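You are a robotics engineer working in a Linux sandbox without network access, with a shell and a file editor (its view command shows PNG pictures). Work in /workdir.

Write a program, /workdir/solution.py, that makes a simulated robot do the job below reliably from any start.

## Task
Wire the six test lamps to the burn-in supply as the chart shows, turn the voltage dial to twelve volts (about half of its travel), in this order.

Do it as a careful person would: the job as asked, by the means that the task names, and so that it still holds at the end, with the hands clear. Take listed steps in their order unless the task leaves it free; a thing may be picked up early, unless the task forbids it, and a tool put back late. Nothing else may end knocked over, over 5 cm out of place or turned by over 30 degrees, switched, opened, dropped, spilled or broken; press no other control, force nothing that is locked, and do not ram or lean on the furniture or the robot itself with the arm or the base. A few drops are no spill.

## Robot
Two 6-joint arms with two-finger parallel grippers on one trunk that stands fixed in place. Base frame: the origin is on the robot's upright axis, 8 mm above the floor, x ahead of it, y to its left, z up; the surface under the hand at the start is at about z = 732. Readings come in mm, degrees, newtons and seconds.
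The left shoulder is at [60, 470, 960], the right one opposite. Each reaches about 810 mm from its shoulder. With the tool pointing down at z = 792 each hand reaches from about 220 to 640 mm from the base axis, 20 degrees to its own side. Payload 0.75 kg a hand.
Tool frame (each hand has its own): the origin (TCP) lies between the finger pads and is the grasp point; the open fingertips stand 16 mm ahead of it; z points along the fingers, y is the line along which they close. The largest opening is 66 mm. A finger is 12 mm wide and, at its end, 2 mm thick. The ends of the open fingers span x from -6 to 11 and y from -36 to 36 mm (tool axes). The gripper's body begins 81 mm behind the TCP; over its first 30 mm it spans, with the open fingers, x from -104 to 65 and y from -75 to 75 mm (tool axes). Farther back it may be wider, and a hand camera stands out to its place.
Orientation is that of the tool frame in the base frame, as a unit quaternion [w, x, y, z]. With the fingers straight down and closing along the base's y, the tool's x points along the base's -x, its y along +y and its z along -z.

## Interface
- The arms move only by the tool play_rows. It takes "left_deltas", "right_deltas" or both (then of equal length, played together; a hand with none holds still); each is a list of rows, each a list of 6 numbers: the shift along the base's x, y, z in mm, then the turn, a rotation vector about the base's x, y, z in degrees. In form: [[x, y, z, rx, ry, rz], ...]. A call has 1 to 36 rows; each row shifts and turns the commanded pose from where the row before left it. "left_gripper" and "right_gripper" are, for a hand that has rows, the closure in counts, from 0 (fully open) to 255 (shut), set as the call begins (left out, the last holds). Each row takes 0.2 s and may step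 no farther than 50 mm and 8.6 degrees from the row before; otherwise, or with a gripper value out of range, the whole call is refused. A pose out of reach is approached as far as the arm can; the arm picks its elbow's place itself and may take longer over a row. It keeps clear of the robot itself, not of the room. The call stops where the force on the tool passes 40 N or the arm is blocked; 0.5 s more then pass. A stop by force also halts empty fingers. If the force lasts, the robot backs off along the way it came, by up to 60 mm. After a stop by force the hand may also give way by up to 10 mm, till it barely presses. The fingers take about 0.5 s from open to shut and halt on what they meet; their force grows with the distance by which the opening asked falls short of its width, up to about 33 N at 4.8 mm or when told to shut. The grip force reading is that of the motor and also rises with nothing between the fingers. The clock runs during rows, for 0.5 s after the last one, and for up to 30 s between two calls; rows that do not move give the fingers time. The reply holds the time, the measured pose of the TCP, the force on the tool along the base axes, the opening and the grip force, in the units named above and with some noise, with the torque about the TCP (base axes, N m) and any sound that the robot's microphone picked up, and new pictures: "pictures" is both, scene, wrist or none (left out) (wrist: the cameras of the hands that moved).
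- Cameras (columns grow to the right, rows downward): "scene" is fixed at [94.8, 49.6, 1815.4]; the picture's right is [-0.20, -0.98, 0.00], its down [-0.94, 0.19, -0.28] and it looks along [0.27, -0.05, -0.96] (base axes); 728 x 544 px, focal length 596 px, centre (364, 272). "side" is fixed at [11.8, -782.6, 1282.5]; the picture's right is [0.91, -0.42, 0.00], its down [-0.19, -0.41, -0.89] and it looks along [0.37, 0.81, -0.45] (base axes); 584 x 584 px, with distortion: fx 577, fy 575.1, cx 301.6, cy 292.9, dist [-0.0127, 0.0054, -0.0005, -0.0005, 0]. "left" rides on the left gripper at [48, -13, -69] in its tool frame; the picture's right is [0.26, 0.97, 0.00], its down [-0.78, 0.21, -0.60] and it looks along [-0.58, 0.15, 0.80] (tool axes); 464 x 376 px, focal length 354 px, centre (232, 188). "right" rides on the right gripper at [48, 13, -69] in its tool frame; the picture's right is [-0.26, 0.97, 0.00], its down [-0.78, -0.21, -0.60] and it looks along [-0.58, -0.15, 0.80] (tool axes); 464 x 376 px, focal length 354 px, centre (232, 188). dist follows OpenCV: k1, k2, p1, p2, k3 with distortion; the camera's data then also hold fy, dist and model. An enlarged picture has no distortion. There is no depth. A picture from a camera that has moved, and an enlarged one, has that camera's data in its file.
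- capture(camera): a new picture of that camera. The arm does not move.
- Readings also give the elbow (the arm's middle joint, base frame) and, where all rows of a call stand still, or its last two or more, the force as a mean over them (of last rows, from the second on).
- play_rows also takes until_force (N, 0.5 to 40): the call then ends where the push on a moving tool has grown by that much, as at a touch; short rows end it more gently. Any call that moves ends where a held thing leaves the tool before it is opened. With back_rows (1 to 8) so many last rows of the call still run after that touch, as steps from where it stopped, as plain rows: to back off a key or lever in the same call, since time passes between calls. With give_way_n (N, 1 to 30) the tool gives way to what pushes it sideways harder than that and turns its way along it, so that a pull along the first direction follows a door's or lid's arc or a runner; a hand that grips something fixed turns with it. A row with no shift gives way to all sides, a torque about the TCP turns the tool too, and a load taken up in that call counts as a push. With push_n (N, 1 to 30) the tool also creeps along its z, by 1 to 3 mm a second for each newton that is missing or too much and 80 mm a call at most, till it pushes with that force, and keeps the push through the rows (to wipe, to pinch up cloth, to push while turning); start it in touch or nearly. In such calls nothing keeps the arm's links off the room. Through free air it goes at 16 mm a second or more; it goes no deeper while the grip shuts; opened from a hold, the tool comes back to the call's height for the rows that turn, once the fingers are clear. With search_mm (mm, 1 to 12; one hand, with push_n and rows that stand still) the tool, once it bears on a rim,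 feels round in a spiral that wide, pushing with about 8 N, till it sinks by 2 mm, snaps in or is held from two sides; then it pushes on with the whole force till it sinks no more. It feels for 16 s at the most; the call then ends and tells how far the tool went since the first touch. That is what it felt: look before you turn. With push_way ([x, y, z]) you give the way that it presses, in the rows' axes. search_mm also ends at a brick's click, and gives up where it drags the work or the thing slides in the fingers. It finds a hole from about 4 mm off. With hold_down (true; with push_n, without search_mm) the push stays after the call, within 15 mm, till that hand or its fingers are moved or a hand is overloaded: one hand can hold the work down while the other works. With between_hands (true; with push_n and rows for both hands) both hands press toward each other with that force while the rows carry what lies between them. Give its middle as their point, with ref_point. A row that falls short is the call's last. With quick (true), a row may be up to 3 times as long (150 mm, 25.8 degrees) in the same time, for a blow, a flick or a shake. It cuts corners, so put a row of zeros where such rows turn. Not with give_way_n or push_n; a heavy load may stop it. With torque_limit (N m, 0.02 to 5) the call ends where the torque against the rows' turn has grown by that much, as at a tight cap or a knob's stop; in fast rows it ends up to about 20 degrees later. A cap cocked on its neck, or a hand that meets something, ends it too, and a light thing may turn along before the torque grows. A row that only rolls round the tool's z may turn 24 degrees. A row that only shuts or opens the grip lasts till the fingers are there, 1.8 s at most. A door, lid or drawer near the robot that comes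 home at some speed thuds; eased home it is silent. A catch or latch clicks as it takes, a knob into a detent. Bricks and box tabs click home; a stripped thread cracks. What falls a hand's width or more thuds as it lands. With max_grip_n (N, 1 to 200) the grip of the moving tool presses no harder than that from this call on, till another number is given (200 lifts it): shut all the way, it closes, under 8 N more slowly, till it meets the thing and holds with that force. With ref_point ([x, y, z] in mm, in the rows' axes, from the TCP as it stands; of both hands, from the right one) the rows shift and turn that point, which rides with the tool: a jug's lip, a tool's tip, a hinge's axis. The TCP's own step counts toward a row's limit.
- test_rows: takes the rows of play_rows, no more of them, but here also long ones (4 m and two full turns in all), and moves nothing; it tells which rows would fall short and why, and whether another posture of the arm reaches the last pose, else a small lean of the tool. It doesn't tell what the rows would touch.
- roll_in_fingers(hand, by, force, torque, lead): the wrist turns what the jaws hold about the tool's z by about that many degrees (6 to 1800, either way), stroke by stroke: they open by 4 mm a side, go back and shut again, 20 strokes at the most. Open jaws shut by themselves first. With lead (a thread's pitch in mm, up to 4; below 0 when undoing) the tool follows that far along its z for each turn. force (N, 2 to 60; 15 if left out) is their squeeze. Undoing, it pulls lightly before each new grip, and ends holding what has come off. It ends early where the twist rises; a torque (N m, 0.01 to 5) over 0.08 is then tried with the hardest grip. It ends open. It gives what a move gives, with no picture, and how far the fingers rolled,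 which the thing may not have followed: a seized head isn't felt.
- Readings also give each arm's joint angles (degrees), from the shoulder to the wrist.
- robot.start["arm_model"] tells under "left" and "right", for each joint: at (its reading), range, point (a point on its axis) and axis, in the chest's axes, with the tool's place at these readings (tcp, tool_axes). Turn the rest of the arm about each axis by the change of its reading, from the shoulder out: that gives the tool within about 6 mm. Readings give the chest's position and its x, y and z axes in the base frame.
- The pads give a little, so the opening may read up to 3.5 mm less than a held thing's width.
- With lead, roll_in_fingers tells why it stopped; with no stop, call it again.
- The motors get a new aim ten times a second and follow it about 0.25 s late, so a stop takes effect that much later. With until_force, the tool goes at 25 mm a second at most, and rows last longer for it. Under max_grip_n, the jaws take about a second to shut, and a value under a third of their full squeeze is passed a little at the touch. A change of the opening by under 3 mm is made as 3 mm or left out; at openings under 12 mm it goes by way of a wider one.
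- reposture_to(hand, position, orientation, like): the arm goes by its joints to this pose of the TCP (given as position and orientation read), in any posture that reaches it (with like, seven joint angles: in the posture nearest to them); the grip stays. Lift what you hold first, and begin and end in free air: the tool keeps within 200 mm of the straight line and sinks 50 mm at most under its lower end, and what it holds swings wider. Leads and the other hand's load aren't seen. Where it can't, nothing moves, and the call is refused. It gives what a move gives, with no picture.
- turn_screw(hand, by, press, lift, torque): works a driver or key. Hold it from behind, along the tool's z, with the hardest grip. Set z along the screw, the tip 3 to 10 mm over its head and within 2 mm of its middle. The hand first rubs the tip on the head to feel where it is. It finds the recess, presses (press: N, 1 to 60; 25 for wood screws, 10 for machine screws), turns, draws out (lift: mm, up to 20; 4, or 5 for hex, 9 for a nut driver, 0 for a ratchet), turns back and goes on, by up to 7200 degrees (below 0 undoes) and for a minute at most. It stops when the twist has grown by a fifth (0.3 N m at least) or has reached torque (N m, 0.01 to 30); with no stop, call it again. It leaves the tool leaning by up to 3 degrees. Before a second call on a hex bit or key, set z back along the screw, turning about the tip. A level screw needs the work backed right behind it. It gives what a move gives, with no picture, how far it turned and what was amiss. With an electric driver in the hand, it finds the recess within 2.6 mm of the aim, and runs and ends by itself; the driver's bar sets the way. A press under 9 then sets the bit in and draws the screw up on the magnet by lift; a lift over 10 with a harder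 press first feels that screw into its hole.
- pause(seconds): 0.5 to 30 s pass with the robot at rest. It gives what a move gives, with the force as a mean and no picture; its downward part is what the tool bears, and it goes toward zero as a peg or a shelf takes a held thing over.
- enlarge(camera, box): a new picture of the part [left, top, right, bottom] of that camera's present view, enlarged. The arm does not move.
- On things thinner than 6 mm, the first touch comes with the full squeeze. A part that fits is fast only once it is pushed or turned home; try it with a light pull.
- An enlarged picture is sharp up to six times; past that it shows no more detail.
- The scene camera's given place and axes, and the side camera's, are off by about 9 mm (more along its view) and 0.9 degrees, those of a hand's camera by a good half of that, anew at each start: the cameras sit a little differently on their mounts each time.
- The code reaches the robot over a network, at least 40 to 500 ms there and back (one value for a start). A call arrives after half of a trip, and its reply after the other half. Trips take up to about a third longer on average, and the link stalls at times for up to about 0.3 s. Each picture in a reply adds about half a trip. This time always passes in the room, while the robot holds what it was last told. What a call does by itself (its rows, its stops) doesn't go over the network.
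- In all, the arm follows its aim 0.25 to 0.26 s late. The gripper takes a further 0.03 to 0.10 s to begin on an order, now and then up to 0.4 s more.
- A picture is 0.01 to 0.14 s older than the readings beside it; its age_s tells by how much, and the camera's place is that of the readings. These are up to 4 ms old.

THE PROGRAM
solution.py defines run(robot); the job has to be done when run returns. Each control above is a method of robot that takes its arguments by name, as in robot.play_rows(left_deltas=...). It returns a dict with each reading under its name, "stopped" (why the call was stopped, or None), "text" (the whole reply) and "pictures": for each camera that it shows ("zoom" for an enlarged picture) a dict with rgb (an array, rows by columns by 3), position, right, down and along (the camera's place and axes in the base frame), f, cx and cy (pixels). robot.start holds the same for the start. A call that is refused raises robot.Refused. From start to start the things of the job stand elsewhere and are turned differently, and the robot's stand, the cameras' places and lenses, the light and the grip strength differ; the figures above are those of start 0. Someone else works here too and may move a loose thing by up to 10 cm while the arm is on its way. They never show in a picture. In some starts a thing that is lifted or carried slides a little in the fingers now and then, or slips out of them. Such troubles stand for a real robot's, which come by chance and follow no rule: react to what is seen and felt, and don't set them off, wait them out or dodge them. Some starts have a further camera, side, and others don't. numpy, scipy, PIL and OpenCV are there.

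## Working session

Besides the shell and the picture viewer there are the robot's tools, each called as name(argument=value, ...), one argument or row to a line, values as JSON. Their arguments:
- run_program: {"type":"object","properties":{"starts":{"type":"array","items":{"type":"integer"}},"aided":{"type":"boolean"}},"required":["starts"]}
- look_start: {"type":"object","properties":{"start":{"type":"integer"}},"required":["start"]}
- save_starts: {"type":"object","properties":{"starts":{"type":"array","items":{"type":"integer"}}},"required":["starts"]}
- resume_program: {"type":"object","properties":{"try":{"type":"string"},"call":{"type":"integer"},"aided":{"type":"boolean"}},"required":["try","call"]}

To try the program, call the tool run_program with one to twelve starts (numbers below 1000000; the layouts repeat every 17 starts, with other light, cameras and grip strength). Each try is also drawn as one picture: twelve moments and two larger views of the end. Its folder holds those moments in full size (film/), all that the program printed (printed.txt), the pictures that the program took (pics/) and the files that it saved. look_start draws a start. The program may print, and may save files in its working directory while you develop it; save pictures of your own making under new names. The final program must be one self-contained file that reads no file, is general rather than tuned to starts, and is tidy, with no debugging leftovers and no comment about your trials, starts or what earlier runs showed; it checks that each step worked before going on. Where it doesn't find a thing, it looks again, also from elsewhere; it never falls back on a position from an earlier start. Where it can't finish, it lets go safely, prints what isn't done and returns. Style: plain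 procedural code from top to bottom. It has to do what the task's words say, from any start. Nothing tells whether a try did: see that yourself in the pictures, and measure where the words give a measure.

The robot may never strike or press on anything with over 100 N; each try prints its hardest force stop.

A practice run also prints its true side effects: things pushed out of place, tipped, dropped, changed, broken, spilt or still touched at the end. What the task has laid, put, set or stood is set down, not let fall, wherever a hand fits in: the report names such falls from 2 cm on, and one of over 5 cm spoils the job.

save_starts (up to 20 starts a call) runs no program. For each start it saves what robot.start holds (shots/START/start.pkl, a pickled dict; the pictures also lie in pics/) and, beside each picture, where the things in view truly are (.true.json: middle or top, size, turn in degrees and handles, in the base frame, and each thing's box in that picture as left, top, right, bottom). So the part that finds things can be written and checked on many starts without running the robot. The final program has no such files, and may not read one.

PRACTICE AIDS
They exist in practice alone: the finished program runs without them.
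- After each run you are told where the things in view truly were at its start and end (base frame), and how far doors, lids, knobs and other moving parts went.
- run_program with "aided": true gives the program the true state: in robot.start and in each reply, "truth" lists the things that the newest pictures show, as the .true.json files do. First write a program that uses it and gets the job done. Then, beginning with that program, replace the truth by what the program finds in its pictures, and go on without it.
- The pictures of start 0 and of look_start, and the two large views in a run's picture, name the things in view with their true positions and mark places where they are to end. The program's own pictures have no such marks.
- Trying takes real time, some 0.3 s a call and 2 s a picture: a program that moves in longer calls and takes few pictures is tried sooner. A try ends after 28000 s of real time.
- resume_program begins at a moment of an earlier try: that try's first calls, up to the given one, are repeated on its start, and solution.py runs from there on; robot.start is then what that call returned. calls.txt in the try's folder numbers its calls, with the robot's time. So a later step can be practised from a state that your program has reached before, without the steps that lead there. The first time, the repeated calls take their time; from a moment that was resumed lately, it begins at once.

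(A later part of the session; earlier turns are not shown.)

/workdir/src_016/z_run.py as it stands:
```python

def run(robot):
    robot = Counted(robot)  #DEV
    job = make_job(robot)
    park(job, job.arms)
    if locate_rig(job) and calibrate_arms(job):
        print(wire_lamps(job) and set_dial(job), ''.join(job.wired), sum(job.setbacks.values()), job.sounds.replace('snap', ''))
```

```bash
cd /workdir && cat src/f_plan.py src/z_run.py
```

```text
# ---------------------------------------------------------------- planning

PICK_OPENING = 23.
# How far the hand stops over a plug, and a pin before its socket, to be looked at.
HOVER, STANDOFF = 34., 26.
# The upper front corner of the plate that bears the arms, with a margin, in the base frame.
STAND = np.array([190., 600., 840.])
# Within this distance from the bench's middle, a hand can turn any way without meeting the wall.
FREE_SIDE = 515.


def finger_points(side, opening):
    return np.array([(x, side * (opening / 2 + y), -up) for up in (0, 9, 18, 27, 37, 50, 66)
                     for x in np.linspace(-5.1 - .39 * up, 5.1 + .33 * up, 2 + min(up // 12, 2))
                     for y in (.1 * up, 1.5 + .42 * up)])


def hand_points(opening):
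    """Points on the hand's surface: fingers, rail, housing, bracket, camera and wrist."""
    return np.vstack([finger_points(-1, opening), finger_points(1, opening),
                      grid([-28, -3, 22], np.linspace(-76, 76, 7), [-89, -113]),
                      grid([-42, 15], [-30, 0, 30], [-113, -152]), grid([-117, -90, -63], [-24, 0, 24], [-111, -155]),
                      grid([27, 63], [-35, 0, 35], [-86, -109]), grid([-30, 30], [-35, 35], [-216])])


def box_distance(points, low, high):
    beyond = np.maximum(low - points, points - high)
    return norm(np.maximum(beyond, 0), axis=-1) + np.minimum(beyond.max(-1), 0)


def off_nearest(points, names):
    """The points, with their y taken from the nearest of these sockets."""
    lines = np.array([SOCKET_Y[name] for name in names])
    return points - lines[np.abs(points[..., 1:2] - lines).argmin(-1)][..., None] * Y


def clearance(job, poses, opening=PICK_OPENING):
    """For each pose of the tool, the room between the hand and the rig, the wired plugs, the stand or the wall."""
    local = hand_points(opening)
    points = transform(poses, local)
    at_holder = off_nearest(points, HOLDERS)
    lamp_radius = np.interp(points[..., 2], [103, 135], [15, 26])
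    gaps = [box_distance(points, [0, -140, -50], [100, 140, BOX_TOP]),
            box_distance(at_holder, [0, -33, -50], [66, 33, BOX_TOP]),
            np.maximum(np.hypot(points[..., 0] - 33, at_holder[..., 1]) - lamp_radius, points[..., 2] - 141) - 2,
            box_distance(transform(bench_pose(job), points), -STAND, STAND),
            np.where(local[:, 2] < -60, points[..., 2] - 10, 100), WALL - np.abs(points[..., 1])]
    if job.wired:
        gaps.append(box_distance(off_nearest(points, job.wired), [-45, -7, 38], [0, 7, 52]))
    return np.min(gaps, 0).min(-1)


def strain(job, arm, poses, opening=PICK_OPENING):
    """A cost for each pose of the tool: nought if it is easy, infinite if it is out of reach or collides.

    A wrist that is wound past half a turn would twist the lead as it unwinds.
    """
    joints = joints_for(job, arm, poses)
    ease, wound = comfort(joints), np.abs(joints[..., 3] + joints[..., 5]) > np.pi
    room = np.zeros(ease.shape)
    room[ease > 0] = clearance(job, poses[ease > 0], opening)
    return np.where(room > 2, 10 * ramp(ease, 18, 0) ** 2 + 8 * ramp(room, 9, 2) + 40 * wound, np.inf)


def socket_pose(name, gap, roll=0.):
    """A plug's pose with its pin this far before a socket."""
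    return frame((-PIN_END - gap, SOCKET_Y[name], SOCKET_Z), spin(0, np.radians(roll)))


def grip_pose(tilt, back, rise=0.):
    """The tool in a plug's frame, with the fingers crossing its axis this far behind its middle."""
    angle = np.radians(tilt)
    depth = 5.3 - rise - 5.1 * np.abs(np.sin(angle))
    return frame(np.stack([depth * np.tan(angle) - back, 0 * depth, -depth], -1), attitude(0, tilt))


def raised(pose):
    """The tool's pose for travelling, above the leads and away from the rig and the wall."""
    return frame(np.clip(place(pose), [-np.inf, -FREE_SIDE, 80], [-70, FREE_SIDE, np.inf]), pose[..., :3, :3])


def covered(job, points, colours):
    """How much of the leads of these colours the last survey showed at these points."""
    plan = np.max([job.cover[colour] for colour in colours], 0)
    sights = points - place(job.scene_pose)
    level = points - sights * (points[..., 2:] - PLAN_Z) / sights[..., 2:]
    return sample(plan, level[..., 1::-1] - [PLAN_Y[0], PLAN_X[0]])


def crowding(job, end, points):
    """The share of each set of points that is covered by leads other than this one."""
    return covered(job, points, [colour for colour in COLOURS if colour != end.colour]).mean(-1)


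def plug_distance(job, end, points):
    """How near each set of points comes to a loose plug of another lead."""
    gaps = [box_distance(transform(inv(other.plug), points), -PLUG_HALF - 6 * X, PLUG_HALF + 6 * X)
            for other in job.ends if other.colour != end.colour]
    return np.min([np.full(points.shape[:-1], 999), *gaps], (0, -1))


def insertion_costs(job, arm, name, grips):
    """For each grip, the cost of its easiest way into a socket, and the roll about the pin for it.

    A nearly straight elbow is avoided: its friction reads as a force that stops the push.
    """
    rolls = arm.side * np.array([0, -8, -16, -24, -32, 10, 20])
    seated = socket_pose(name, -11, rolls) @ grips[..., None, :, :]
    elbows = np.degrees(joints_for(job, arm, seated)[..., 2])
    costs = strain(job, arm, seated) + strain(job, arm, shifted(seated, -(STANDOFF + 11) * X))
    costs += .25 * np.abs(rolls) + 10 * ramp(elbows, 62, 30)
    return costs.min(-1), rolls[costs.argmin(-1)]


def grasp_options(job, arm, end, backs, turns):
    """Ways for an arm to take a loose plug, each with its grip, its roll about the plug and a cost.

    The fingers stay above a cable that lies beside the plug, and shun other plugs and a cable that
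    lies across it. After a setback the costs are shuffled, so that the next try differs from the last.
    """
    tilts, backs, turns = grid(range(10, 56, 5), backs, turns).T
    rolls = np.array([0, -7, 7, -14, 14, -21, 21, -28, 28, -35, 35])[:, None]
    beside = grid(range(-6, 7, 2), [-13, -11, -9, 9, 11, 13], [-3]) + place(grip_pose(tilts, backs))[:, None] * X
    across = grid(range(-14, 9, 2), [-3, 0, 3], [7]) - backs[:, None, None] * X
    least_hemmed, best_roll = ((0, 0), (.7, 14), (.7, -14))[job.misses[end.colour] % 3] if end.match else (0, 0)
    hemmed = ramp(crowding(job, end, transform(end.plug, beside)), .01, .06).clip(least_hemmed)
    crossed = ramp(crowding(job, end, transform(end.plug, across)), .02, .15)
    blocked = ramp(plug_distance(job, end, transform(end.plug, beside)), 2, -1)
    grips = grip_pose(tilts, backs, 3.6 * hemmed) @ frame(rotation=spin(2, turns))
    tools = end.plug @ frame(rotation=spin(0, np.radians(rolls))) @ grips
    costs = strain(job, arm, tools) + strain(job, arm, raised(tools)) + .4 * np.abs(rolls - best_roll) + turns
    costs += .3 * strain(job, arm, tools @ frame(-HOVER * Z), PICK_OPENING + 6)
    costs += 15 * ramp(np.degrees(joints_for(job, arm, raised(tools))[..., 2]), 45, 20)
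    costs += .15 * np.abs(tilts - 18) + .8 * np.abs(backs - 5) + hemmed * (4 + .3 * tilts) + 40 * crossed + 50 * blocked
    costs += 5 * job.setbacks[end.socket] * np.random.default_rng(job.setbacks[end.socket]).random(len(tilts))
    return SimpleNamespace(grips=grips, rolls=rolls[costs.argmin(0), 0], costs=costs.min(0))


def cheapest(plans):
    return min(plans, key=lambda plan: plan.cost)


def plan_wiring(job, end):
    """The best way to take a loose plug straight to its socket; its cost is infinite if there is none."""
    plans = []
    for arm in job.arms:
        options = grasp_options(job, arm, end, [5, 8, 1], [0])
        costs = options.costs + insertion_costs(job, arm, end.socket, options.grips)[0]
        best = costs.argmin()
        plans.append(SimpleNamespace(cost=costs[best], arm=arm, end=end, spot=None,
                                     grip=options.grips[best], roll=options.rolls[best]))
    return cheapest(plans)


# The patch of bench that a plug and the fingers beside it need, in the plug's frame.
FOOTPRINT = grid(range(-20, 25, 3), range(-15, 16, 3), [0])


def spot_costs(job, end, spots):
    """How unfit these poses are for a plug to lie in, next to the other leads."""
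    points = transform(spots, FOOTPRINT)
    return 120 * crowding(job, end, points) + 30 * ramp(plug_distance(job, end, points), 25, -5) ** 2


def free_spots(job, end):
    """Poses in which this plug could be laid down, with a cost for crowding and for wiring it from there."""
    x, y, yaw = grid(range(-185, -100, 20), range(-520, 521, 20), range(-90, 91, 30)).T
    spots = frame(np.c_[x, y, np.full(len(x), PLUG_HALF[2])], spin(2, np.radians(yaw)))
    costs = spot_costs(job, end, spots) + .02 * np.abs(y - SOCKET_Y[end.socket]) + .1 * np.abs(yaw - 50 * end.side)
    for name in set(job.chart[end.colour]) & set(job.wired):
        costs[np.hypot(x, y - SOCKET_Y[name]) > 400 - end.inset] = np.inf
    grips = grip_pose(np.arange(15, 50, 10), 5)
    return spots, costs + np.min([strain(job, arm, spots[:, None] @ grips)
                                  + insertion_costs(job, arm, end.socket, grips)[0] for arm in job.arms], (0, 2))


def lanes(job, end):
    """Poses far out for a plug, with its lead stretched along that half of the bench, and their costs.

    The farther out a lead's socket on the supply is, the nearer to the rig it should lie.
    """
    x, y, slant = grid(range(-185, -44, 10), end.side * np.arange(500, 571, 10), range(-10, 11, 2)).T
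    spots = frame(np.c_[x, y, np.full(len(x), PLUG_HALF[2])], spin(2, np.radians(90 * end.side + slant)))
    tails = spots @ frame(-LEAD_LENGTH * X)
    cable = transform(spots, grid(np.arange(-LEAD_LENGTH, 0, 4), [-8, -4, 0, 4, 8], [0]))
    outward = end.side * SOCKET_Y[job.chart[end.colour][1]]
    lane = np.interp(outward, [21, 105], [-165, -60])
    costs = spot_costs(job, end, spots) + spot_costs(job, end, tails)
    costs += 100 * crowding(job, end, cable) + 20 * ramp(plug_distance(job, end, cable), 12, -4)
    costs += .3 * np.abs(end.side * tails[:, 1, 3] - np.clip(outward - 10, 30, 85))
    costs += .2 * np.abs(tails[:, 0, 3] - lane) + .15 * np.abs(x - lane)
    return spots, costs + 30 * ramp(np.abs(tails[:, 0, 3] + 112), 55, 95)


def plan_laying(job, end, spots, costs):
    """The best way to take a loose plug to one of these spots, which have these costs."""
    plans, chosen = [], np.argsort(costs)[:250]
    spots, costs = spots[chosen], costs[chosen]
    for arm in job.arms:
        options = grasp_options(job, arm, end, [5, 9, -2, -8, 20], [0, np.pi])
        for best in np.argsort(options.costs)[:6]:
            tools = spots @ options.grips[best]
            totals = options.costs[best] + costs + strain(job, arm, tools) + strain(job, arm, raised(tools))
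            plans.append(SimpleNamespace(cost=totals.min(), arm=arm, end=end, spot=spots[totals.argmin()],
                                         grip=options.grips[best], roll=options.rolls[best]))
    return cheapest(plans)


def plan_relay(job, end):
    """The best way to lay a plug on a free spot."""
    spots, costs = free_spots(job, end)
    return plan_laying(job, end, spots, costs + .03 * norm(place(spots) - place(end.plug), axis=1) + 30)


def pose_along(course, index):
    """A pose on a cable's course that points toward its start."""
    way = course[index - 6] - course[index + 6]
    return frame(course[index - 2:index + 3].mean(0), spin(2, np.arctan2(way[1], way[0])))


def plan_tugs(job, end):
    """Ways to draw a plug that cannot be taken into the open, by the lead's other end or by its cable."""
    holds = [SimpleNamespace(**{**vars(end), "plug": pose_along(end.course, index), "inset": 2.2 * index, "match": 0})
             for index in range(22, min(len(end.course) - 15, 110), 12)]
    shuffle = np.random.default_rng(job.setbacks[end.socket])
    plans = []
    for hold in other_ends(job, end) + holds:
        spots, costs = free_spots(job, hold)
        pulls = norm(place(spots) - place(end.plug), axis=1) - norm(place(hold.plug) - place(end.plug))
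        costs += 50 + 60 * ramp(pulls, 80, 30) + .03 * np.abs(pulls) + 8 * job.misses[end.colour] * shuffle.random()
        if hold.inset:
            costs += .15 * hold.inset + 3 * spot_costs(job, hold, hold.plug[None])
        plans.append(plan_laying(job, hold, spots, np.where(pulls > 25, costs, np.inf)))
    return plans


def other_ends(job, end):
    """The other end of the same lead, if it is loose."""
    return [other for other in job.ends if other.colour == end.colour and other.socket != end.socket]


def tail_of(job, end):
    """Where a lead's other end is; if it is hidden, where it would lie with the lead stretched out."""
    stops = [place(socket_pose(name, 30)) for name in job.chart[end.colour] if name in job.wired]
    stops += [place(other.plug) for other in other_ends(job, end)]
    return stops[0] if stops else place(end.plug) - end.side * LEAD_LENGTH * Y


DRAW, SUPPLY, HOLDER, WAIT = range(4)


def stage(job, end):
    """When a loose plug's turn comes.

    Each lead is first drawn over to its lamp's half of the bench, so that no plug has to pass under
    a wired lead. The supply is wired next, and the lamp holders last.
    """
    supply_y = end.side * (tail_of(job, end)[1] if end.socket in HOLDERS else -end.plug[1, 3])
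    if supply_y < -10 and job.draws[end.colour] < 3 and not set(job.chart[end.colour]) & set(job.wired):
        return DRAW if end.socket in HOLDERS else WAIT
    return HOLDER if end.socket in HOLDERS else SUPPLY


def hindrance(job, end):
    """How much moving this plug now would upset the others whose turn has come as well.

    It would carry off leads that lie on its own. Once wired, its lead runs out from the socket over
    the others: that covers plugs near its line, and a plug that has to come back across that line
    would wind its lead round this one.
    """
    if stage(job, end) == DRAW:
        return 20 * sum(end.burdens.values())
    line, total = SOCKET_Y[end.socket], 0
    for other in job.ends:
        if other.colour != end.colour and stage(job, other) == stage(job, end):
            beyond = other.side * (other.plug[1, 3] - line)
            winds = ramp(beyond, -80, -30) * (other.side * (SOCKET_Y[other.socket] - line) < 0)
            buried = ramp(abs(beyond), 65, 45) * ramp(other.plug[0, 3], -100, -75)
            total += 40 * end.burdens[other.colour] + 50 * winds + 20 * ramp(abs(beyond), 100, 40) + 100 * buried
    return total


def plan_for(job, end):
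    """The best thing to do with a loose plug."""
    if stage(job, end) == DRAW:
        return plan_laying(job, end, *lanes(job, end))
    plan = plan_wiring(job, end)
    return plan if plan.cost < 45 else cheapest([plan, plan_relay(job, end)])


def plan_next(job):
    """The next thing to do with a loose plug, or None. A plug that might fall off the bench goes early."""
    ranked = []
    for end in job.ends:
        delay = hindrance(job, end) + 6 * job.setbacks[end.socket] ** 2 - 60 * ramp(end.plug[0, 3], -215, -240)
        ranked.append((delay + 200 * (end.match == 0) + 400 * stage(job, end), end))
    plans = []
    for delay, end in sorted(ranked, key=lambda entry: entry[0]):
        if plans and cheapest(plans).cost < delay:
            break
        plan = plan_for(job, end)
        plan.cost += 55 * (job.misses[end.colour] % 4)
        if plan.cost > 110:
            plan = cheapest([plan] + plan_tugs(job, end))
        plan.info = f"{end.colour}{end.socket}{'' if plan.spot is None else '*' + plan.end.socket}:{plan.cost:.0f}/{delay:.0f}"  #DEV
        plan.cost = .5 * plan.cost + delay
        plans.append(plan)
    note('ranks', *[plan.info for plan in plans])  #DEV
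    return cheapest(plans) if plans and np.isfinite(cheapest(plans).cost) else None


def plan_look(job, arm, target, bearing, elevation, distance, avoid=None):
    """A pose from which the arm's camera sees a point between its open fingers, about as asked, or None."""
    yaws, tilts, aims, distances = grid(bearing + np.arange(-45, 46, 10), range(0, 51, 10), [-12, 8, 28],
                                        distance * np.array([1, 1.2, 1.45, 1.75, 2.1, 2.5])).T
    axes, eye = attitude(yaws, tilts), place(camera_mount(arm))
    sights = (axes @ unit(-aims[:, None] * X - eye)[..., None])[..., 0]
    poses = frame(target - distances[:, None] * sights - axes @ eye, axes)
    costs = (((np.degrees(np.arctan2(sights[:, 1], sights[:, 0])) - bearing) / 7) ** 2
             + ((np.degrees(np.arcsin(-sights[:, 2])) - elevation) / 4) ** 2 + 8 * distances / distance)
    to_stand = (transform(bench_pose(job), [target])[0, 0] - STAND[0]) / np.maximum(sights[:, 0], .01)
    over_stand = job.bench[2] + target[2] - to_stand * sights[:, 2] > STAND[2] + 10
    usable = np.flatnonzero(over_stand & (poses[:, 2, 3] > 63) & (comfort(joints_for(job, arm, poses)) > 0))
    usable = usable[np.argsort(costs[usable])[:400]]
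    costs = costs[usable] + strain(job, arm, poses[usable], 66)
    for pose in poses[usable[np.argsort(costs)[:np.isfinite(costs).sum()]]]:
        if avoid is None or norm(transform(pose, hand_points(66))[:, None] - avoid, axis=2).min() > 55:
            return pose
    return None



# ---------------------------------------------------------------- the job

def run(robot):
    robot = Counted(robot)  #DEV
    job = make_job(robot)
    steps = [(locate_rig, "finding the supply"), (read_chart, "reading the chart"),
             (wire_lamps, "wiring the lamps"), (set_dial, "setting the dial to twelve volts")]
    try:
        while steps and steps[0][0](job):
            steps.pop(0)
    except robot.Refused as refusal:
        print("A move was refused:", refusal)
        for arm in job.arms:
            let_go(job, arm)
    park(job, job.arms)
    print(''.join(job.wired), sum(job.setbacks.values()), job.sounds.replace('snap', ''))  #DEV
    if steps:
        print("Not done:", ", ".join(words for _, words in steps))
        print("Sockets without their plug:", " ".join(name for name in SOCKET_Y if name not in job.wired) or "none")
    else:
        print("The six lamps are wired as the chart shows, and the dial stands at twelve volts.")
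```

```bash
cd /workdir && cat src/g_skill.py
```

```text
# ---------------------------------------------------------------- looking over the bench

PLAN_X, PLAN_Y, PLAN_Z = np.arange(BENCH_FRONT, 0), np.arange(-BENCH_SIDE, BENCH_SIDE), 4.
TILE_PITCH = 410.
# Where the left hand looks for missing plugs: x, y, z, yaw and tilt.
LOOKOUTS = ((-120, 380, 260, 75, -25), (-100, 240, 280, 80, -20), (-210, 300, 190, 0, -10),
            (-210, 140, 190, -20, -10), (-120, 240, 290, -105, -5))


def hide_wired(job, view):
    for name in job.wired:
        hide(view, transform(socket_pose(name, -10), grid([-26, 14], [-9, 9], [-9, 9])))
    return view


def loose_end(colour, plug, match, eye):
    """A plug as seen from some place. `inset` is how far from it its cable is taken instead."""
    return SimpleNamespace(colour=colour, plug=plug, match=match, eye=eye, inset=0)


def assign(job, end, name):
    """Gives a loose end its socket, and the side (1 left, -1 right) toward which it leads out."""
    end.socket, end.side = name, 1 if name == max(job.chart[end.colour], key=SOCKET_Y.get) else -1
    return end


def check_sockets(job, tiles):
    """Strikes off the wired sockets whose plug is not home; gives the plugs that sit loose in their sockets."""
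    loose = []
    for colour in COLOURS:
        for name in job.chart[colour]:
            view, home = tiles[round(SOCKET_Y[name] / TILE_PITCH)], socket_pose(name, -10)
            plug, match = fit_plug([plug_look(view, colour)], home, [5, 1.5, 0, 0, 0, 0], rounds=4)
            if shown_share(view, home) > .99 and (match[0] < .28 or plug[0, 3] < home[0, 3] - 5.5):
                if name in job.wired: note('UNSEATED', name, match, plug[0, 3])  #DEV
                job.wired.pop(name, None)
            if match[0] > .42 and name not in job.wired:
                note('LOOSE IN', name, match, plug[0, 3])  #DEV
                loose.append(loose_end(colour, plug, match[0] + .3, place(view.pose)))
    return loose


def likely_ends(job, colour, found):
    """Picks a lead's loose plugs from those found. A place where a close look has shown none is trusted less."""
    for end in found:
        end.trust = end.match - .15 * ramp(end.plug[0, 3] - BENCH_FRONT, 5, -5)
        end.trust -= .12 * sum(norm(place(end.plug) - point) < 25 for point in job.phantoms[colour])
    names = [name for name in sorted(job.chart[colour], key=SOCKET_Y.get) if name not in job.wired]
    ends = []
    for end in sorted(found, key=lambda end: -end.trust):
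        apart = all(40 < norm(place(end.plug) - place(other.plug)) < LEAD_LENGTH + 35 for other in ends)
        if end.trust > .58 and apart and len(ends) < len(names):
            ends.append(end)
            if end.trust < .72: note('weak', colour, end.trust, pp(end.plug)[:4])  #DEV
    if len(ends) == 1 < len(names) and (job.cover[colour] > .5).sum(0) @ (ends[0].plug[1, 3] - PLAN_Y) > 0:
        names = names[1:]
    return [assign(job, end, name) for end, name in zip(sorted(ends, key=lambda end: end.plug[1, 3]), names)]


def trace(job, colour, start, finish=None):
    """The course of a lead from one place to another, or as far as it can be followed."""
    own = job.cover[colour][::2, ::2]
    costs = 26 - 25 * np.maximum(own, .7 * np.max(list(job.cover.values()), 0)[::2, ::2])
    costs[:, [0, -1]] = 1e6
    width, costs = costs.shape[1], costs.ravel()
    steps = {1: 1, width - 1: 1.41, width: 1, width + 1: 1.41}
    graph = diags([length * (costs[step:] + costs[:-step]) for step, length in steps.items()], list(steps))
    cells = grid(PLAN_X[::2], PLAN_Y[::2], [PLAN_Z])
    first = norm(cells - start, axis=1).argmin()
    effort, before = dijkstra(graph.tocsr(), directed=False, indices=first, return_predecessors=True)
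    followed = effort * (effort < 3 * LEAD_LENGTH) * (own.ravel() > .8)
    way = [followed.argmax() if finish is None else norm(cells - finish, axis=1).argmin()]
    while way[-1] != first:
        way.append(before[way[-1]])
    return cells[way[::-1]]


def note_crossings(job, end):
    """Notes how much each other lead weighs on this plug's: it shows where that one is interrupted.

    A crossing counts the more the nearer it is to the plug, as it would be lifted with it.
    """
    end.course = trace(job, end.colour, place(end.plug), tail_of(job, end))
    course = np.vstack([end.course, (end.course[1:] + end.course[:-1]) / 2])
    hidden = ramp(covered(job, course, [end.colour]), .6, .2)
    within = norm(course - place(end.plug), axis=1) < np.c_[[90, 140, 200, np.inf]]
    end.burdens = {colour: ramp(within @ (hidden * ramp(covered(job, course, [colour]), .5, .9)), 1.8, 3).sum()
                   for colour in COLOURS}


def read_bench(job, views, in_sockets):
    """Notes where the loose plugs lie and what the leads cover; gives the sockets whose plug was not found."""
    points = grid(PLAN_X, PLAN_Y, [PLAN_Z]).reshape(len(PLAN_X), -1, 3)
    pixels = [project(hide_wired(job, view), points) for view in views]
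    first_clear = np.argmax([sample(view.clear, at) > .99 for view, at in zip(views, pixels)], 0)
    job.ends = []
    for colour in COLOURS:
        images = [likeness(view, colour) * (on_mat(view) if colour in ("black", "white") else 1) for view in views]
        job.cover[colour] = np.choose(first_clear, [sample(image * view.clear, at)
                                                    for view, image, at in zip(views, images, pixels)])
        found = [loose_end(colour, plug, match, place(view.pose))
                 for view, image in zip(views, images) for match, plug in spot_plugs(view, image)]
        job.ends += likely_ends(job, colour, found + [end for end in in_sockets if end.colour == colour])
    return set(SOCKET_Y) - set(job.wired) - {end.socket for end in job.ends}


def guess_hidden(job, missing):
    """Takes a plug that does not show to lie where its cable is last seen, going from the lead's other end."""
    for colour in COLOURS:
        names = missing & set(job.chart[colour])
        if len(names) == 1:
            end = assign(job, loose_end(colour, None, 0, place(job.scene_pose)), names.pop())
            course = trace(job, colour, tail_of(job, end))[::-1]
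            if len(course) > 30:
                end.plug = shifted(pose_along(course, 7), (PLUG_HALF[2] - PLAN_Z) * Z)
                job.ends.append(end)
                note('traced', colour, end.socket, len(course), pp(end.plug)[:4])  #DEV


def survey(job):
    """Looks over the bench with the scene camera, and with the hand cameras while plugs are missing."""
    whole = scene_view(job)
    save_job(job)  #DEV
    views = [enlarge(job, "scene", whole, grid([-275, 10], [y - 235, y + 235], [0]))
             for y in (0, TILE_PITCH, -TILE_PITCH)]
    in_sockets = check_sockets(job, views)
    missing = read_bench(job, views, in_sockets)
    for lookout in LOOKOUTS:
        if missing:
            views += hand_views(job, *lookout)
            missing = read_bench(job, views, in_sockets)
    if len(views) > 3:
        park(job, job.arms)
    guess_hidden(job, missing)
    for end in job.ends:
        note_crossings(job, end)
    note('survey', ''.join(job.wired), 'missing', len(missing), len(views), job.sounds.replace('snap', '')); keep('tiles', views=views, wired=job.wired); mosaic(views, job)  #DEV


# ---------------------------------------------------------------- handling plugs

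def refine_calibration(job, arm, views, pivot):
    """Learns from the rig in these views of a hand camera, and corrects their pose."""
    fit = track_rig([hide_wired(job, view) for view in views], pivot)
    note('  rig', arm.name, fit.agreeing, fit.found, fit.pivot - pivot, np.sqrt(np.diag(fit.covariance))[:3])  #DEV
    if is_sound(fit):
        arm.sightings.append(sighting(fit, arm.joints, (.4, .002)))
        calibrate(job)
        for view in views:
            view.pose = tool_pose(job, arm) @ camera_mount(arm)


def holds_plug(arm):
    return 10.5 < arm.width < 13.2


def retreat(job, arm):
    """Lets go and lifts the hand away."""
    nudge(job, arm, -arm.lead)
    set_opening(job, arm, max(PICK_OPENING, arm.width + 6))
    pose = tool_pose(job, arm) @ frame(-25 * Z)
    move(job, arm, pose, raised(pose), step=20)


def let_go(job, arm):
    """Lowers whatever the hand holds up to the bench, and leaves it there."""
    if 1.5 < arm.width < 17 and tool_pose(job, arm)[2, 3] > 22:
        pose = raised(tool_pose(job, arm))
        move(job, arm, pose, shifted(pose, (9 - pose[2, 3]) * Z), step=12)
    retreat(job, arm)


def upright(plug):
    """The plug's pose without its roll, which the fingers will undo, without a slight pitch, and not in the bench."""
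    pitch, sunk = np.arcsin(-plug[2, 0]), max(PLUG_HALF[2] - plug[2, 3], 0)
    return frame(place(plug) + .8 * sunk * Z, spin(2, heading(plug)) @ spin(1, pitch * (abs(pitch) > .09)))


def look_from_side(job, arm, end):
    """Looks at a loose plug from the side and corrects its pose; gives the look, or None if it is not there."""
    yaw = np.degrees(heading(end.plug))
    bearing = min((-40, 0, 40), key=lambda way: abs(np.cos(np.radians(way - yaw))) + abs(way + 5 * arm.side) / 300)
    lookout = plan_look(job, arm, place(end.plug), bearing, 50, 165)
    if lookout is None or move(job, arm, raised(shifted(lookout, 50 * Z)), lookout, opening=66):
        return None
    view = hand_view(job, arm)
    refine_calibration(job, arm, [view], place(end.plug))
    look = plug_look(view, end.colour)
    sight = end.eye - place(end.plug)
    fits = []
    for rise in (0, 6, 16, 27, 38):
        guess = shifted(end.plug, sight * rise / sight[2])
        plug, match = fit_plug([look], guess, [3, 1.5, 4, .2, .25, .1] if rise else [5, 5, 0, 0, 0, .12])
        strayed = norm(np.cross(place(plug) - place(guess), unit(sight)))
        fits.append((match[0] - .015 * max(strayed - 3, 0) - .07 * (rise > 0), plug))
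    score, plug = max(fits, key=lambda fit: fit[0])
    note('  side', np.array([fit[0] for fit in fits]) * 100, pp(inv(end.plug) @ plug)); draw('side', view, plug, end.plug)  #DEV
    keep('side', view=view, end=end)  #DEV
    if score < .3:
        job.phantoms[end.colour].append(place(end.plug))
        return None
    end.plug = upright(plug)
    return look


def grasp_pose(plan):
    return plan.end.plug @ frame(rotation=spin(0, np.radians(plan.roll))) @ plan.grip


def hover(job, plan):
    """Brings the open fingers over what they are to take; tells whether they got there."""
    above = grasp_pose(plan) @ frame(-HOVER * Z)
    return not move(job, plan.arm, raised(tool_pose(job, plan.arm)), raised(above), above, opening=PICK_OPENING + 6)


def look_from_above(job, plan, look):
    """Hovers over the plug and corrects its pose from there and from the side look; tells whether both show it."""
    arm, end = plan.arm, plan.end
    if not hover(job, plan):
        return False
    looks = [look, plug_look(hand_view(job, arm), end.colour)]
    keep('pick', looks=[v for v, _ in looks], plug=end.plug, colour=end.colour)  #DEV
    sight, fits = unit(place(end.plug) - place(look[0].pose)), []
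    for farther in (0, 8, -8, 16, -16):
        fits.append(fit_plug(looks, shifted(end.plug, farther * sight), [3, 3, 3, .15, .12, .1]))
        if fits[-1][1].min() > .55:
            break
    plug, match = max(fits, key=lambda fit: fit[1].sum() + .1 * (fit is fits[0]))
    note('  both', match * 100, pp(inv(end.plug) @ plug), plug[2, 3], len(fits)); draw('pre', looks[1][0], plug, end.plug)  #DEV
    end.plug = upright(plug)
    return match.min() > .25


def has_moved(first, second, distance):
    return np.abs(difference(first, second) * [1, 1, 1, 30, 30, 30]).max() > distance


def approach(job, plan):
    """Brings a hand over the plug, planning anew if it lies otherwise than expected; gives the plan, or None."""
    end, planned = plan.end, plan.end.plug
    if end.inset:
        return plan if hover(job, plan) else None
    look = look_from_side(job, plan.arm, end)
    for _ in range(3 if look else 0):
        if has_moved(planned, end.plug, 4):
            watcher, planned = plan.arm, end.plug
            plan = plan_for(job, end) if plan.spot is None else plan_laying(job, end, plan.spot[None], np.zeros(1))
            note('  replan', plan.cost, plan.arm.name, 'tilt', tilt_of(plan.grip), place(plan.grip), 'roll', plan.roll, None if plan.spot is None else pp(plan.spot)[:4])  #DEV
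            if not np.isfinite(plan.cost):
                break
            if plan.arm is not watcher:
                park(job, [watcher])
        expected = end.plug
        if not look_from_above(job, plan, look):
            break
        if not has_moved(expected, end.plug, 9):
            return plan
    return None


def pick(job, plan):
    """Grips the plug under the hand and lifts it; gives its pose in the tool's frame, or None."""
    arm, plug, target = plan.arm, plan.end.plug, grasp_pose(plan)
    lowest = transform(target, grid([-5.1, 5.1], [-PICK_OPENING / 2 - 1, PICK_OPENING / 2 + 1], [0]))[:, 2].min()
    target = shifted(target, max(0, min(plug[2, 3] - PLUG_HALF[2], 1) - lowest) * Z)
    if move(job, arm, target @ frame(-17 * Z), opening=PICK_OPENING) or move(job, arm, target @ frame(-6 * Z), step=6):
        return None
    move(job, arm, target)
    settle(job, arm, target, tolerance=1.3, tries=1)
    settle(job, arm, target, tolerance=3, tries=2)
    note('  at', difference(target, tool_pose(job, arm)) * D6, arm.width)  #DEV
    if set_opening(job, arm, 0):
        move(job, arm, shifted(tool_pose(job, arm), 1.5 * Z))
        set_opening(job, arm, 0)
    tool = tool_pose(job, arm)
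    held = inv(tool) @ plug
    pin = transform(plug, [PIN_END * X])[0]
    overhung = plug[2, 3] > 35 or any(abs(SOCKET_Y[name] - plug[1, 3]) < 35 for name in job.wired)
    way = [shifted(tool, 3 * Z - (pin[0] + 48) * X)] if overhung and pin[0] > -45 else [tool]
    way.append(shifted(way[0], 22 * Z - 14 * plug[:3, 0] * ramp(plug[0, 0], .2, .6)))
    note('  width', arm.width)  #DEV
    least = 10.5 if plan.spot is None else 1.5
    if not least < arm.width < 17 or move(job, arm, *way, raised(way[1]), step=20) or arm.width < least:
        return None
    if arm.width > 13.2:
        note('  stray', arm.width)  #DEV
        move(job, arm, way[1], shifted(way[0], 4 * Z), step=12)
        return None
    pitch, roll = np.arctan2(-held[2, 0], held[0, 0]), np.pi * (held[1, 1] < 0)
    return frame(place(held) * [1, 0, 1], spin(1, pitch) @ spin(0, roll))


# The way down for a hoisted plug: how far before its spot, how high, and what share of the hand's lean is left.
HOIST_ARC = ((570, 500, 1), (420, 465, .85), (305, 395, .6), (185, 295, .35), (95, 195, .15), (40, 100, 0))


def hoist(job, arm, held, spot):
    """Lifts the held lead clear of the others and trails it down the lane to this spot, keeping it taut."""
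    leans, yaws, shorts = grid(range(30, 101, 10), range(-80, 21, 20), range(0, 121, 30)).T[..., None]
    behind, heights, shares = np.transpose(HOIST_ARC)
    axes = spin(2, np.radians(arm.side * yaws * shares)) @ spin(1, -np.radians(leans * shares))
    places = transform(spot, (shorts * shares ** 8 - behind)[..., None] * X + heights[:, None] * Z)
    places[:, 0, 0] = places[:, 0, 0].clip(-140, -90)
    poses = frame(places, axes @ (spot @ inv(held))[:3, :3])
    costs = (strain(job, arm, poses) + .02 * (leans + np.abs(yaws) + 2 * shorts)).sum(1)
    if np.isfinite(costs.min()):
        move(job, arm, *poses[costs.argmin()], step=22)
    note('  hoist', leans[costs.argmin()], yaws[costs.argmin()], shorts[costs.argmin()], costs.min(), arm.width, place(spot @ frame(-LEAD_LENGTH * X)))  #DEV


def lay_down(job, arm, held, spot):
    """Sets the held plug on the bench and lets go."""
    target = spot @ inv(held)
    if not move(job, arm, raised(tool_pose(job, arm)), raised(target), shifted(target, 20 * Z), step=25):
        move(job, arm, shifted(target, Z), step=6)
    let_go(job, arm)


def put_back(job, arm, end, held):
    """Lays a plug that could not be wired on a free spot, to be taken afresh."""
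    spots, costs = free_spots(job, end)
    costs += strain(job, arm, spots @ inv(held)) + .1 * np.abs(spots[:, 1, 3] - tool_pose(job, arm)[1, 3])
    if arm.width > 1.5 and np.isfinite(costs.min()):
        lay_down(job, arm, held, spots[costs.argmin()])
    else:
        let_go(job, arm)


def measure_held(job, arm, helper, colour, name, held):
    """The held plug's pose in the tool's frame as the socket sees it, or None.

    The hand's own camera tells how far to the side of the socket the fingers are; the helper's
    camera tells the plug's height, depth and pitch.
    """
    socket = np.array([0, SOCKET_Y[name], SOCKET_Z])
    tool, held = tool_pose(job, arm), frame(place(held) * [1, 0, 1], held[:3, :3])
    own = hide_wired(job, hand_view(job, arm))
    hide(own, transform(tool @ held, grid([-24, 16], [-7, 7], [-7, 7.5])))
    own_fit = fit_camera([own], rig_edges(place(own.pose)), socket, (1.5, .006), (4, 3, 2, 1.5, 1))
    sight = unit(socket - place(own.pose))
    miss = own_fit.pivot - socket
    seen_tool = shifted(tool, (miss[1] - miss[0] * sight[1] / sight[0]) * Y)

    wide = hand_view(job, helper)
    close = hide_fingers(helper, enlarge(job, helper.name, wide, socket + grid([-78, 6], [-12, 12], [-18, 20])))
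    for view in (wide, close):
        hide_wired(job, view)
        for side in (-1, 1):
            hide(view, transform(seen_tool, finger_points(side, arm.width) * [1.15, 1, 1] + Z))
    plug_view = reposed(close, None)
    plug_view.clear = close.clear.copy()
    for view in (wide, close):
        hide(view, transform(tool, grid([-45, 63], [-78, 78], [-70, -160])))
        hide(view, transform(tool @ held, grid([-24, 25], [-7, 7], [-7, 7])))
    fit = fit_camera([wide, close], rig_edges(place(wide.pose)), socket, (3, .012), (5, 3, 2, 1.5, 1))
    plug_view.pose = fit.pose
    look, fits = (plug_view, tone(close, colour)), []
    for slide, pitch in grid([0, 9, -9, 18], [0, -.3, .3]):
        fits.append(fit_plug([look], seen_tool @ held @ frame(slide * X, spin(1, pitch)), [3, 0, 2.5, 0, .12, 0]))
        if fits[-1][1][0] > .72:
            break
    plug, match = max(fits, key=lambda fit: fit[1][0])
    keep('held', own=own, wide=wide, close=plug_view, tool=tool, seen=seen_tool, held=held, colour=colour, name=name, plug=plug)  #DEV
    note('  own', own_fit.agreeing, own_fit.found, miss, 'obs', fit.agreeing, fit.found, fit.pivot - socket, 'plug', match * 100, pp(inv(tool @ held) @ plug))  #DEV
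    draw('obs', plug_view, plug, tool @ held); draw('own', reposed(own, own_fit.pose), plug)  #DEV
    return inv(tool) @ plug if is_sound(fit) and match[0] > .2 else None


def stir(slopes, radius, ways):
    """Changes of the aim that take the pin once round a circle, and leave the joints bearing their old ways."""
    angles = np.arange(9) * np.pi / 4
    circle = np.zeros((11, 6))
    circle[1:-1, 1], circle[1:-1, 2] = radius * np.sin(angles), radius * np.cos(angles)
    steps = joint_steps(slopes, np.diff(circle, axis=0), shoulder=False)
    leads = np.vstack([ways, np.where(np.abs(steps) > 1e-6, np.sign(steps), ways), ways]) * DEAD_BAND
    return np.vstack([steps, STILL]) + np.diff(leads, axis=0)


# The pushes (N) and radii (mm) with which a pin that does not enter is stirred, one after the other.
STIRS = ((7, .7), (9, 1.2), (10, 2.), (10, 3.), (15, 1.), (21, 1.))


def push_home(job, arm, pin, mouth):
    """Brings the pin to the socket's mouth and pushes it in straight; tells whether it snapped home.

    The arm gives under load, so each joint's aim is led by its share of the push, and what the pin
    strays sideways is taken back. The push stays light till the pin has found the bore.
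    """
    for gap in (19, 13, 8, 4, 1):
        if move(job, arm, shifted(mouth, -gap * X) @ inv(pin)):
            return False
    slopes = jacobian(job, arm, pin)
    forward = joint_steps(slopes, np.eye(6)[0])
    stirs, aim, snaps = list(STIRS), mouth, job.sounds.count("snap")
    advance, push, limit, stopped = 2.5, 0., 6., None
    for _ in range(30):
        now = tool_pose(job, arm) @ pin
        note('    pin', difference(mouth, now) * D6, arm.force.round(), float(push), job.reply.get('heard') or '')  #DEV
        if job.sounds.count("snap") > snaps or not holds_plug(arm) or now[0, 3] > 15:
            break
        if now[0, 3] > BORE_DEPTH and aim is mouth:
            aim, limit, stirs = frame((place(now) + place(mouth)) / 2, mouth[:3, :3]), 40., []
        radius = 0
        if advance < .6 and push > limit - 1:
            if not stirs:
                break
            limit, radius = stirs.pop(0)
            radius = min(radius, 1.2) if now[0, 3] > 2.7 else radius
            note('    stir', radius)  #DEV
        more = min(7 if stopped else 1.8 * (2.5 - advance), limit - push)
        step = np.linalg.solve(slopes, np.r_[advance, .7 * difference(now, aim)[1:]]) + GIVE * slopes[0] * more
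        if stopped:
            stopped = nudge(job, arm, step + np.sign(forward) * DEAD_BAND + 1.5 * forward + GIVE * slopes[0] * push)
        elif radius:
            stopped = nudge(job, arm, step, *stir(slopes, radius, np.sign(forward)), STILL)
        else:
            stopped = nudge(job, arm, step / 2, step / 2, STILL)
        advance = np.clip((tool_pose(job, arm) @ pin)[0, 3] - now[0, 3], -1, 2.5)
        push += more
    return job.sounds.count("snap") > snaps


def draw_back(job, arm, pin, mouth):
    """Pulls the pin straight back from a socket that it has not gone home in."""
    nudge(job, arm, -arm.lead / 2, -arm.lead / 2)
    slopes = jacobian(job, arm, pin)
    forward = joint_steps(slopes, np.eye(6)[0])
    step = -np.sign(forward) * DEAD_BAND - 4 * forward
    for _ in range(6):
        if (tool_pose(job, arm) @ pin)[0, 3] > 1:
            nudge(job, arm, step)
            step = -2 * forward - 7 * GIVE * slopes[0] + step * (not arm.lead.any())
    arm.lead = arm.lead.clip(-DEAD_BAND, DEAD_BAND)
    move(job, arm, shifted(mouth, -STANDOFF * X) @ inv(pin), step=12)


def way_to(job, arm, waiting):
    """Poses that take a held plug before its socket. From far out it turns first, so the slack falls to the front."""
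    y = tool_pose(job, arm)[1, 3]
    turned = frame((-85, .95 * y, 85), spin(2, .25 * np.sign(y)) @ waiting[:3, :3])
    far_out = abs(y) > abs(waiting[1, 3]) + 60 and np.isfinite(strain(job, arm, turned[None])[0])
    return [turned] * bool(far_out) + [raised(waiting), waiting]


def insert(job, arm, end, held):
    """Takes the held plug to its socket and seats it, with the other hand's camera watching."""
    name = end.socket
    helper = next(other for other in job.arms if other is not arm)
    for attempt in range(4):
        cost, roll = insertion_costs(job, arm, name, inv(held))
        waiting = shifted(socket_pose(name, STANDOFF, roll) @ inv(held), 3.5 * arm.side * Y)
        hand = transform(np.array([waiting, shifted(waiting, 36 * X)]), hand_points(PICK_OPENING)).reshape(-1, 3)
        lookout = plan_look(job, helper, place(socket_pose(name, 0)), 62 * arm.side, 24, 180, hand)
        note('  insert', cost, roll, np.degrees(joints_for(job, arm, waiting)[2]), None if lookout is None else place(lookout))  #DEV
        way = [waiting] if attempt else way_to(job, arm, waiting)
        if lookout is None or move(job, arm, *way, step=25) or not holds_plug(arm):
            break
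        if move(job, helper, lookout, opening=66):
            break
        measured = measure_held(job, arm, helper, end.colour, name, held)
        if measured is None:
            break
        held, pin = measured, measured @ frame(PIN_END * X)
        seated = socket_pose(name, -10, roll) @ inv(held)
        if clearance(job, seated, 13) < 1 or comfort(joints_for(job, arm, seated)) < -5:
            note('  no room', clearance(job, seated, 13), comfort(joints_for(job, arm, seated)))  #DEV
            break
        mouth = socket_pose(name, 0, roll) @ frame(PIN_END * X)
        if push_home(job, arm, pin, mouth):
            retreat(job, arm)
            job.wired[name] = end.colour
            return True
        draw_back(job, arm, pin, mouth)
    note('  gave up', arm.width)  #DEV
    park(job, [helper])
    put_back(job, arm, end, held)
    return False


def move_plug(job, plan):
    """Wires a loose plug or lays it in a better place; tells whether that took the job a step further."""
    end, drawing = plan.end, stage(job, plan.end) == DRAW
    note('PLAN', end.colour, end.socket, plan.arm.name, pp(end.plug)[:4], 'tilt', tilt_of(plan.grip), place(plan.grip), 'roll', plan.roll, None if plan.spot is None else pp(plan.spot)[:4], *['draw'] * drawing, *['cable'] * (end.inset > 0), *['rev'] * int(plan.grip[1, 1] < 0))  #DEV
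    plan = approach(job, plan)
    held = plan and pick(job, plan)
    if held is None:
        note('FAILED', 'pick' if plan else 'look')  #DEV
        if plan:
            let_go(job, plan.arm)
        job.misses[end.colour] += 1
        return False
    job.misses[end.colour] = 0
    if plan.spot is None:
        return insert(job, plan.arm, end, held)
    if drawing and plan.end is end:
        hoist(job, plan.arm, held, plan.spot)
    lay_down(job, plan.arm, held, plan.spot)
    job.draws[end.colour] += drawing
    return drawing


def wire_lamps(job):
    """Surveys the bench and moves one plug at a time, till all are in their sockets."""
    while sum(job.setbacks.values()) < 30:
        survey(job)
        if len(job.wired) == len(SOCKET_Y):
            return True
        plan = plan_next(job)
        if plan is None:
            break
        if not move_plug(job, plan):
            job.setbacks[plan.end.socket] += 1
    return False
```

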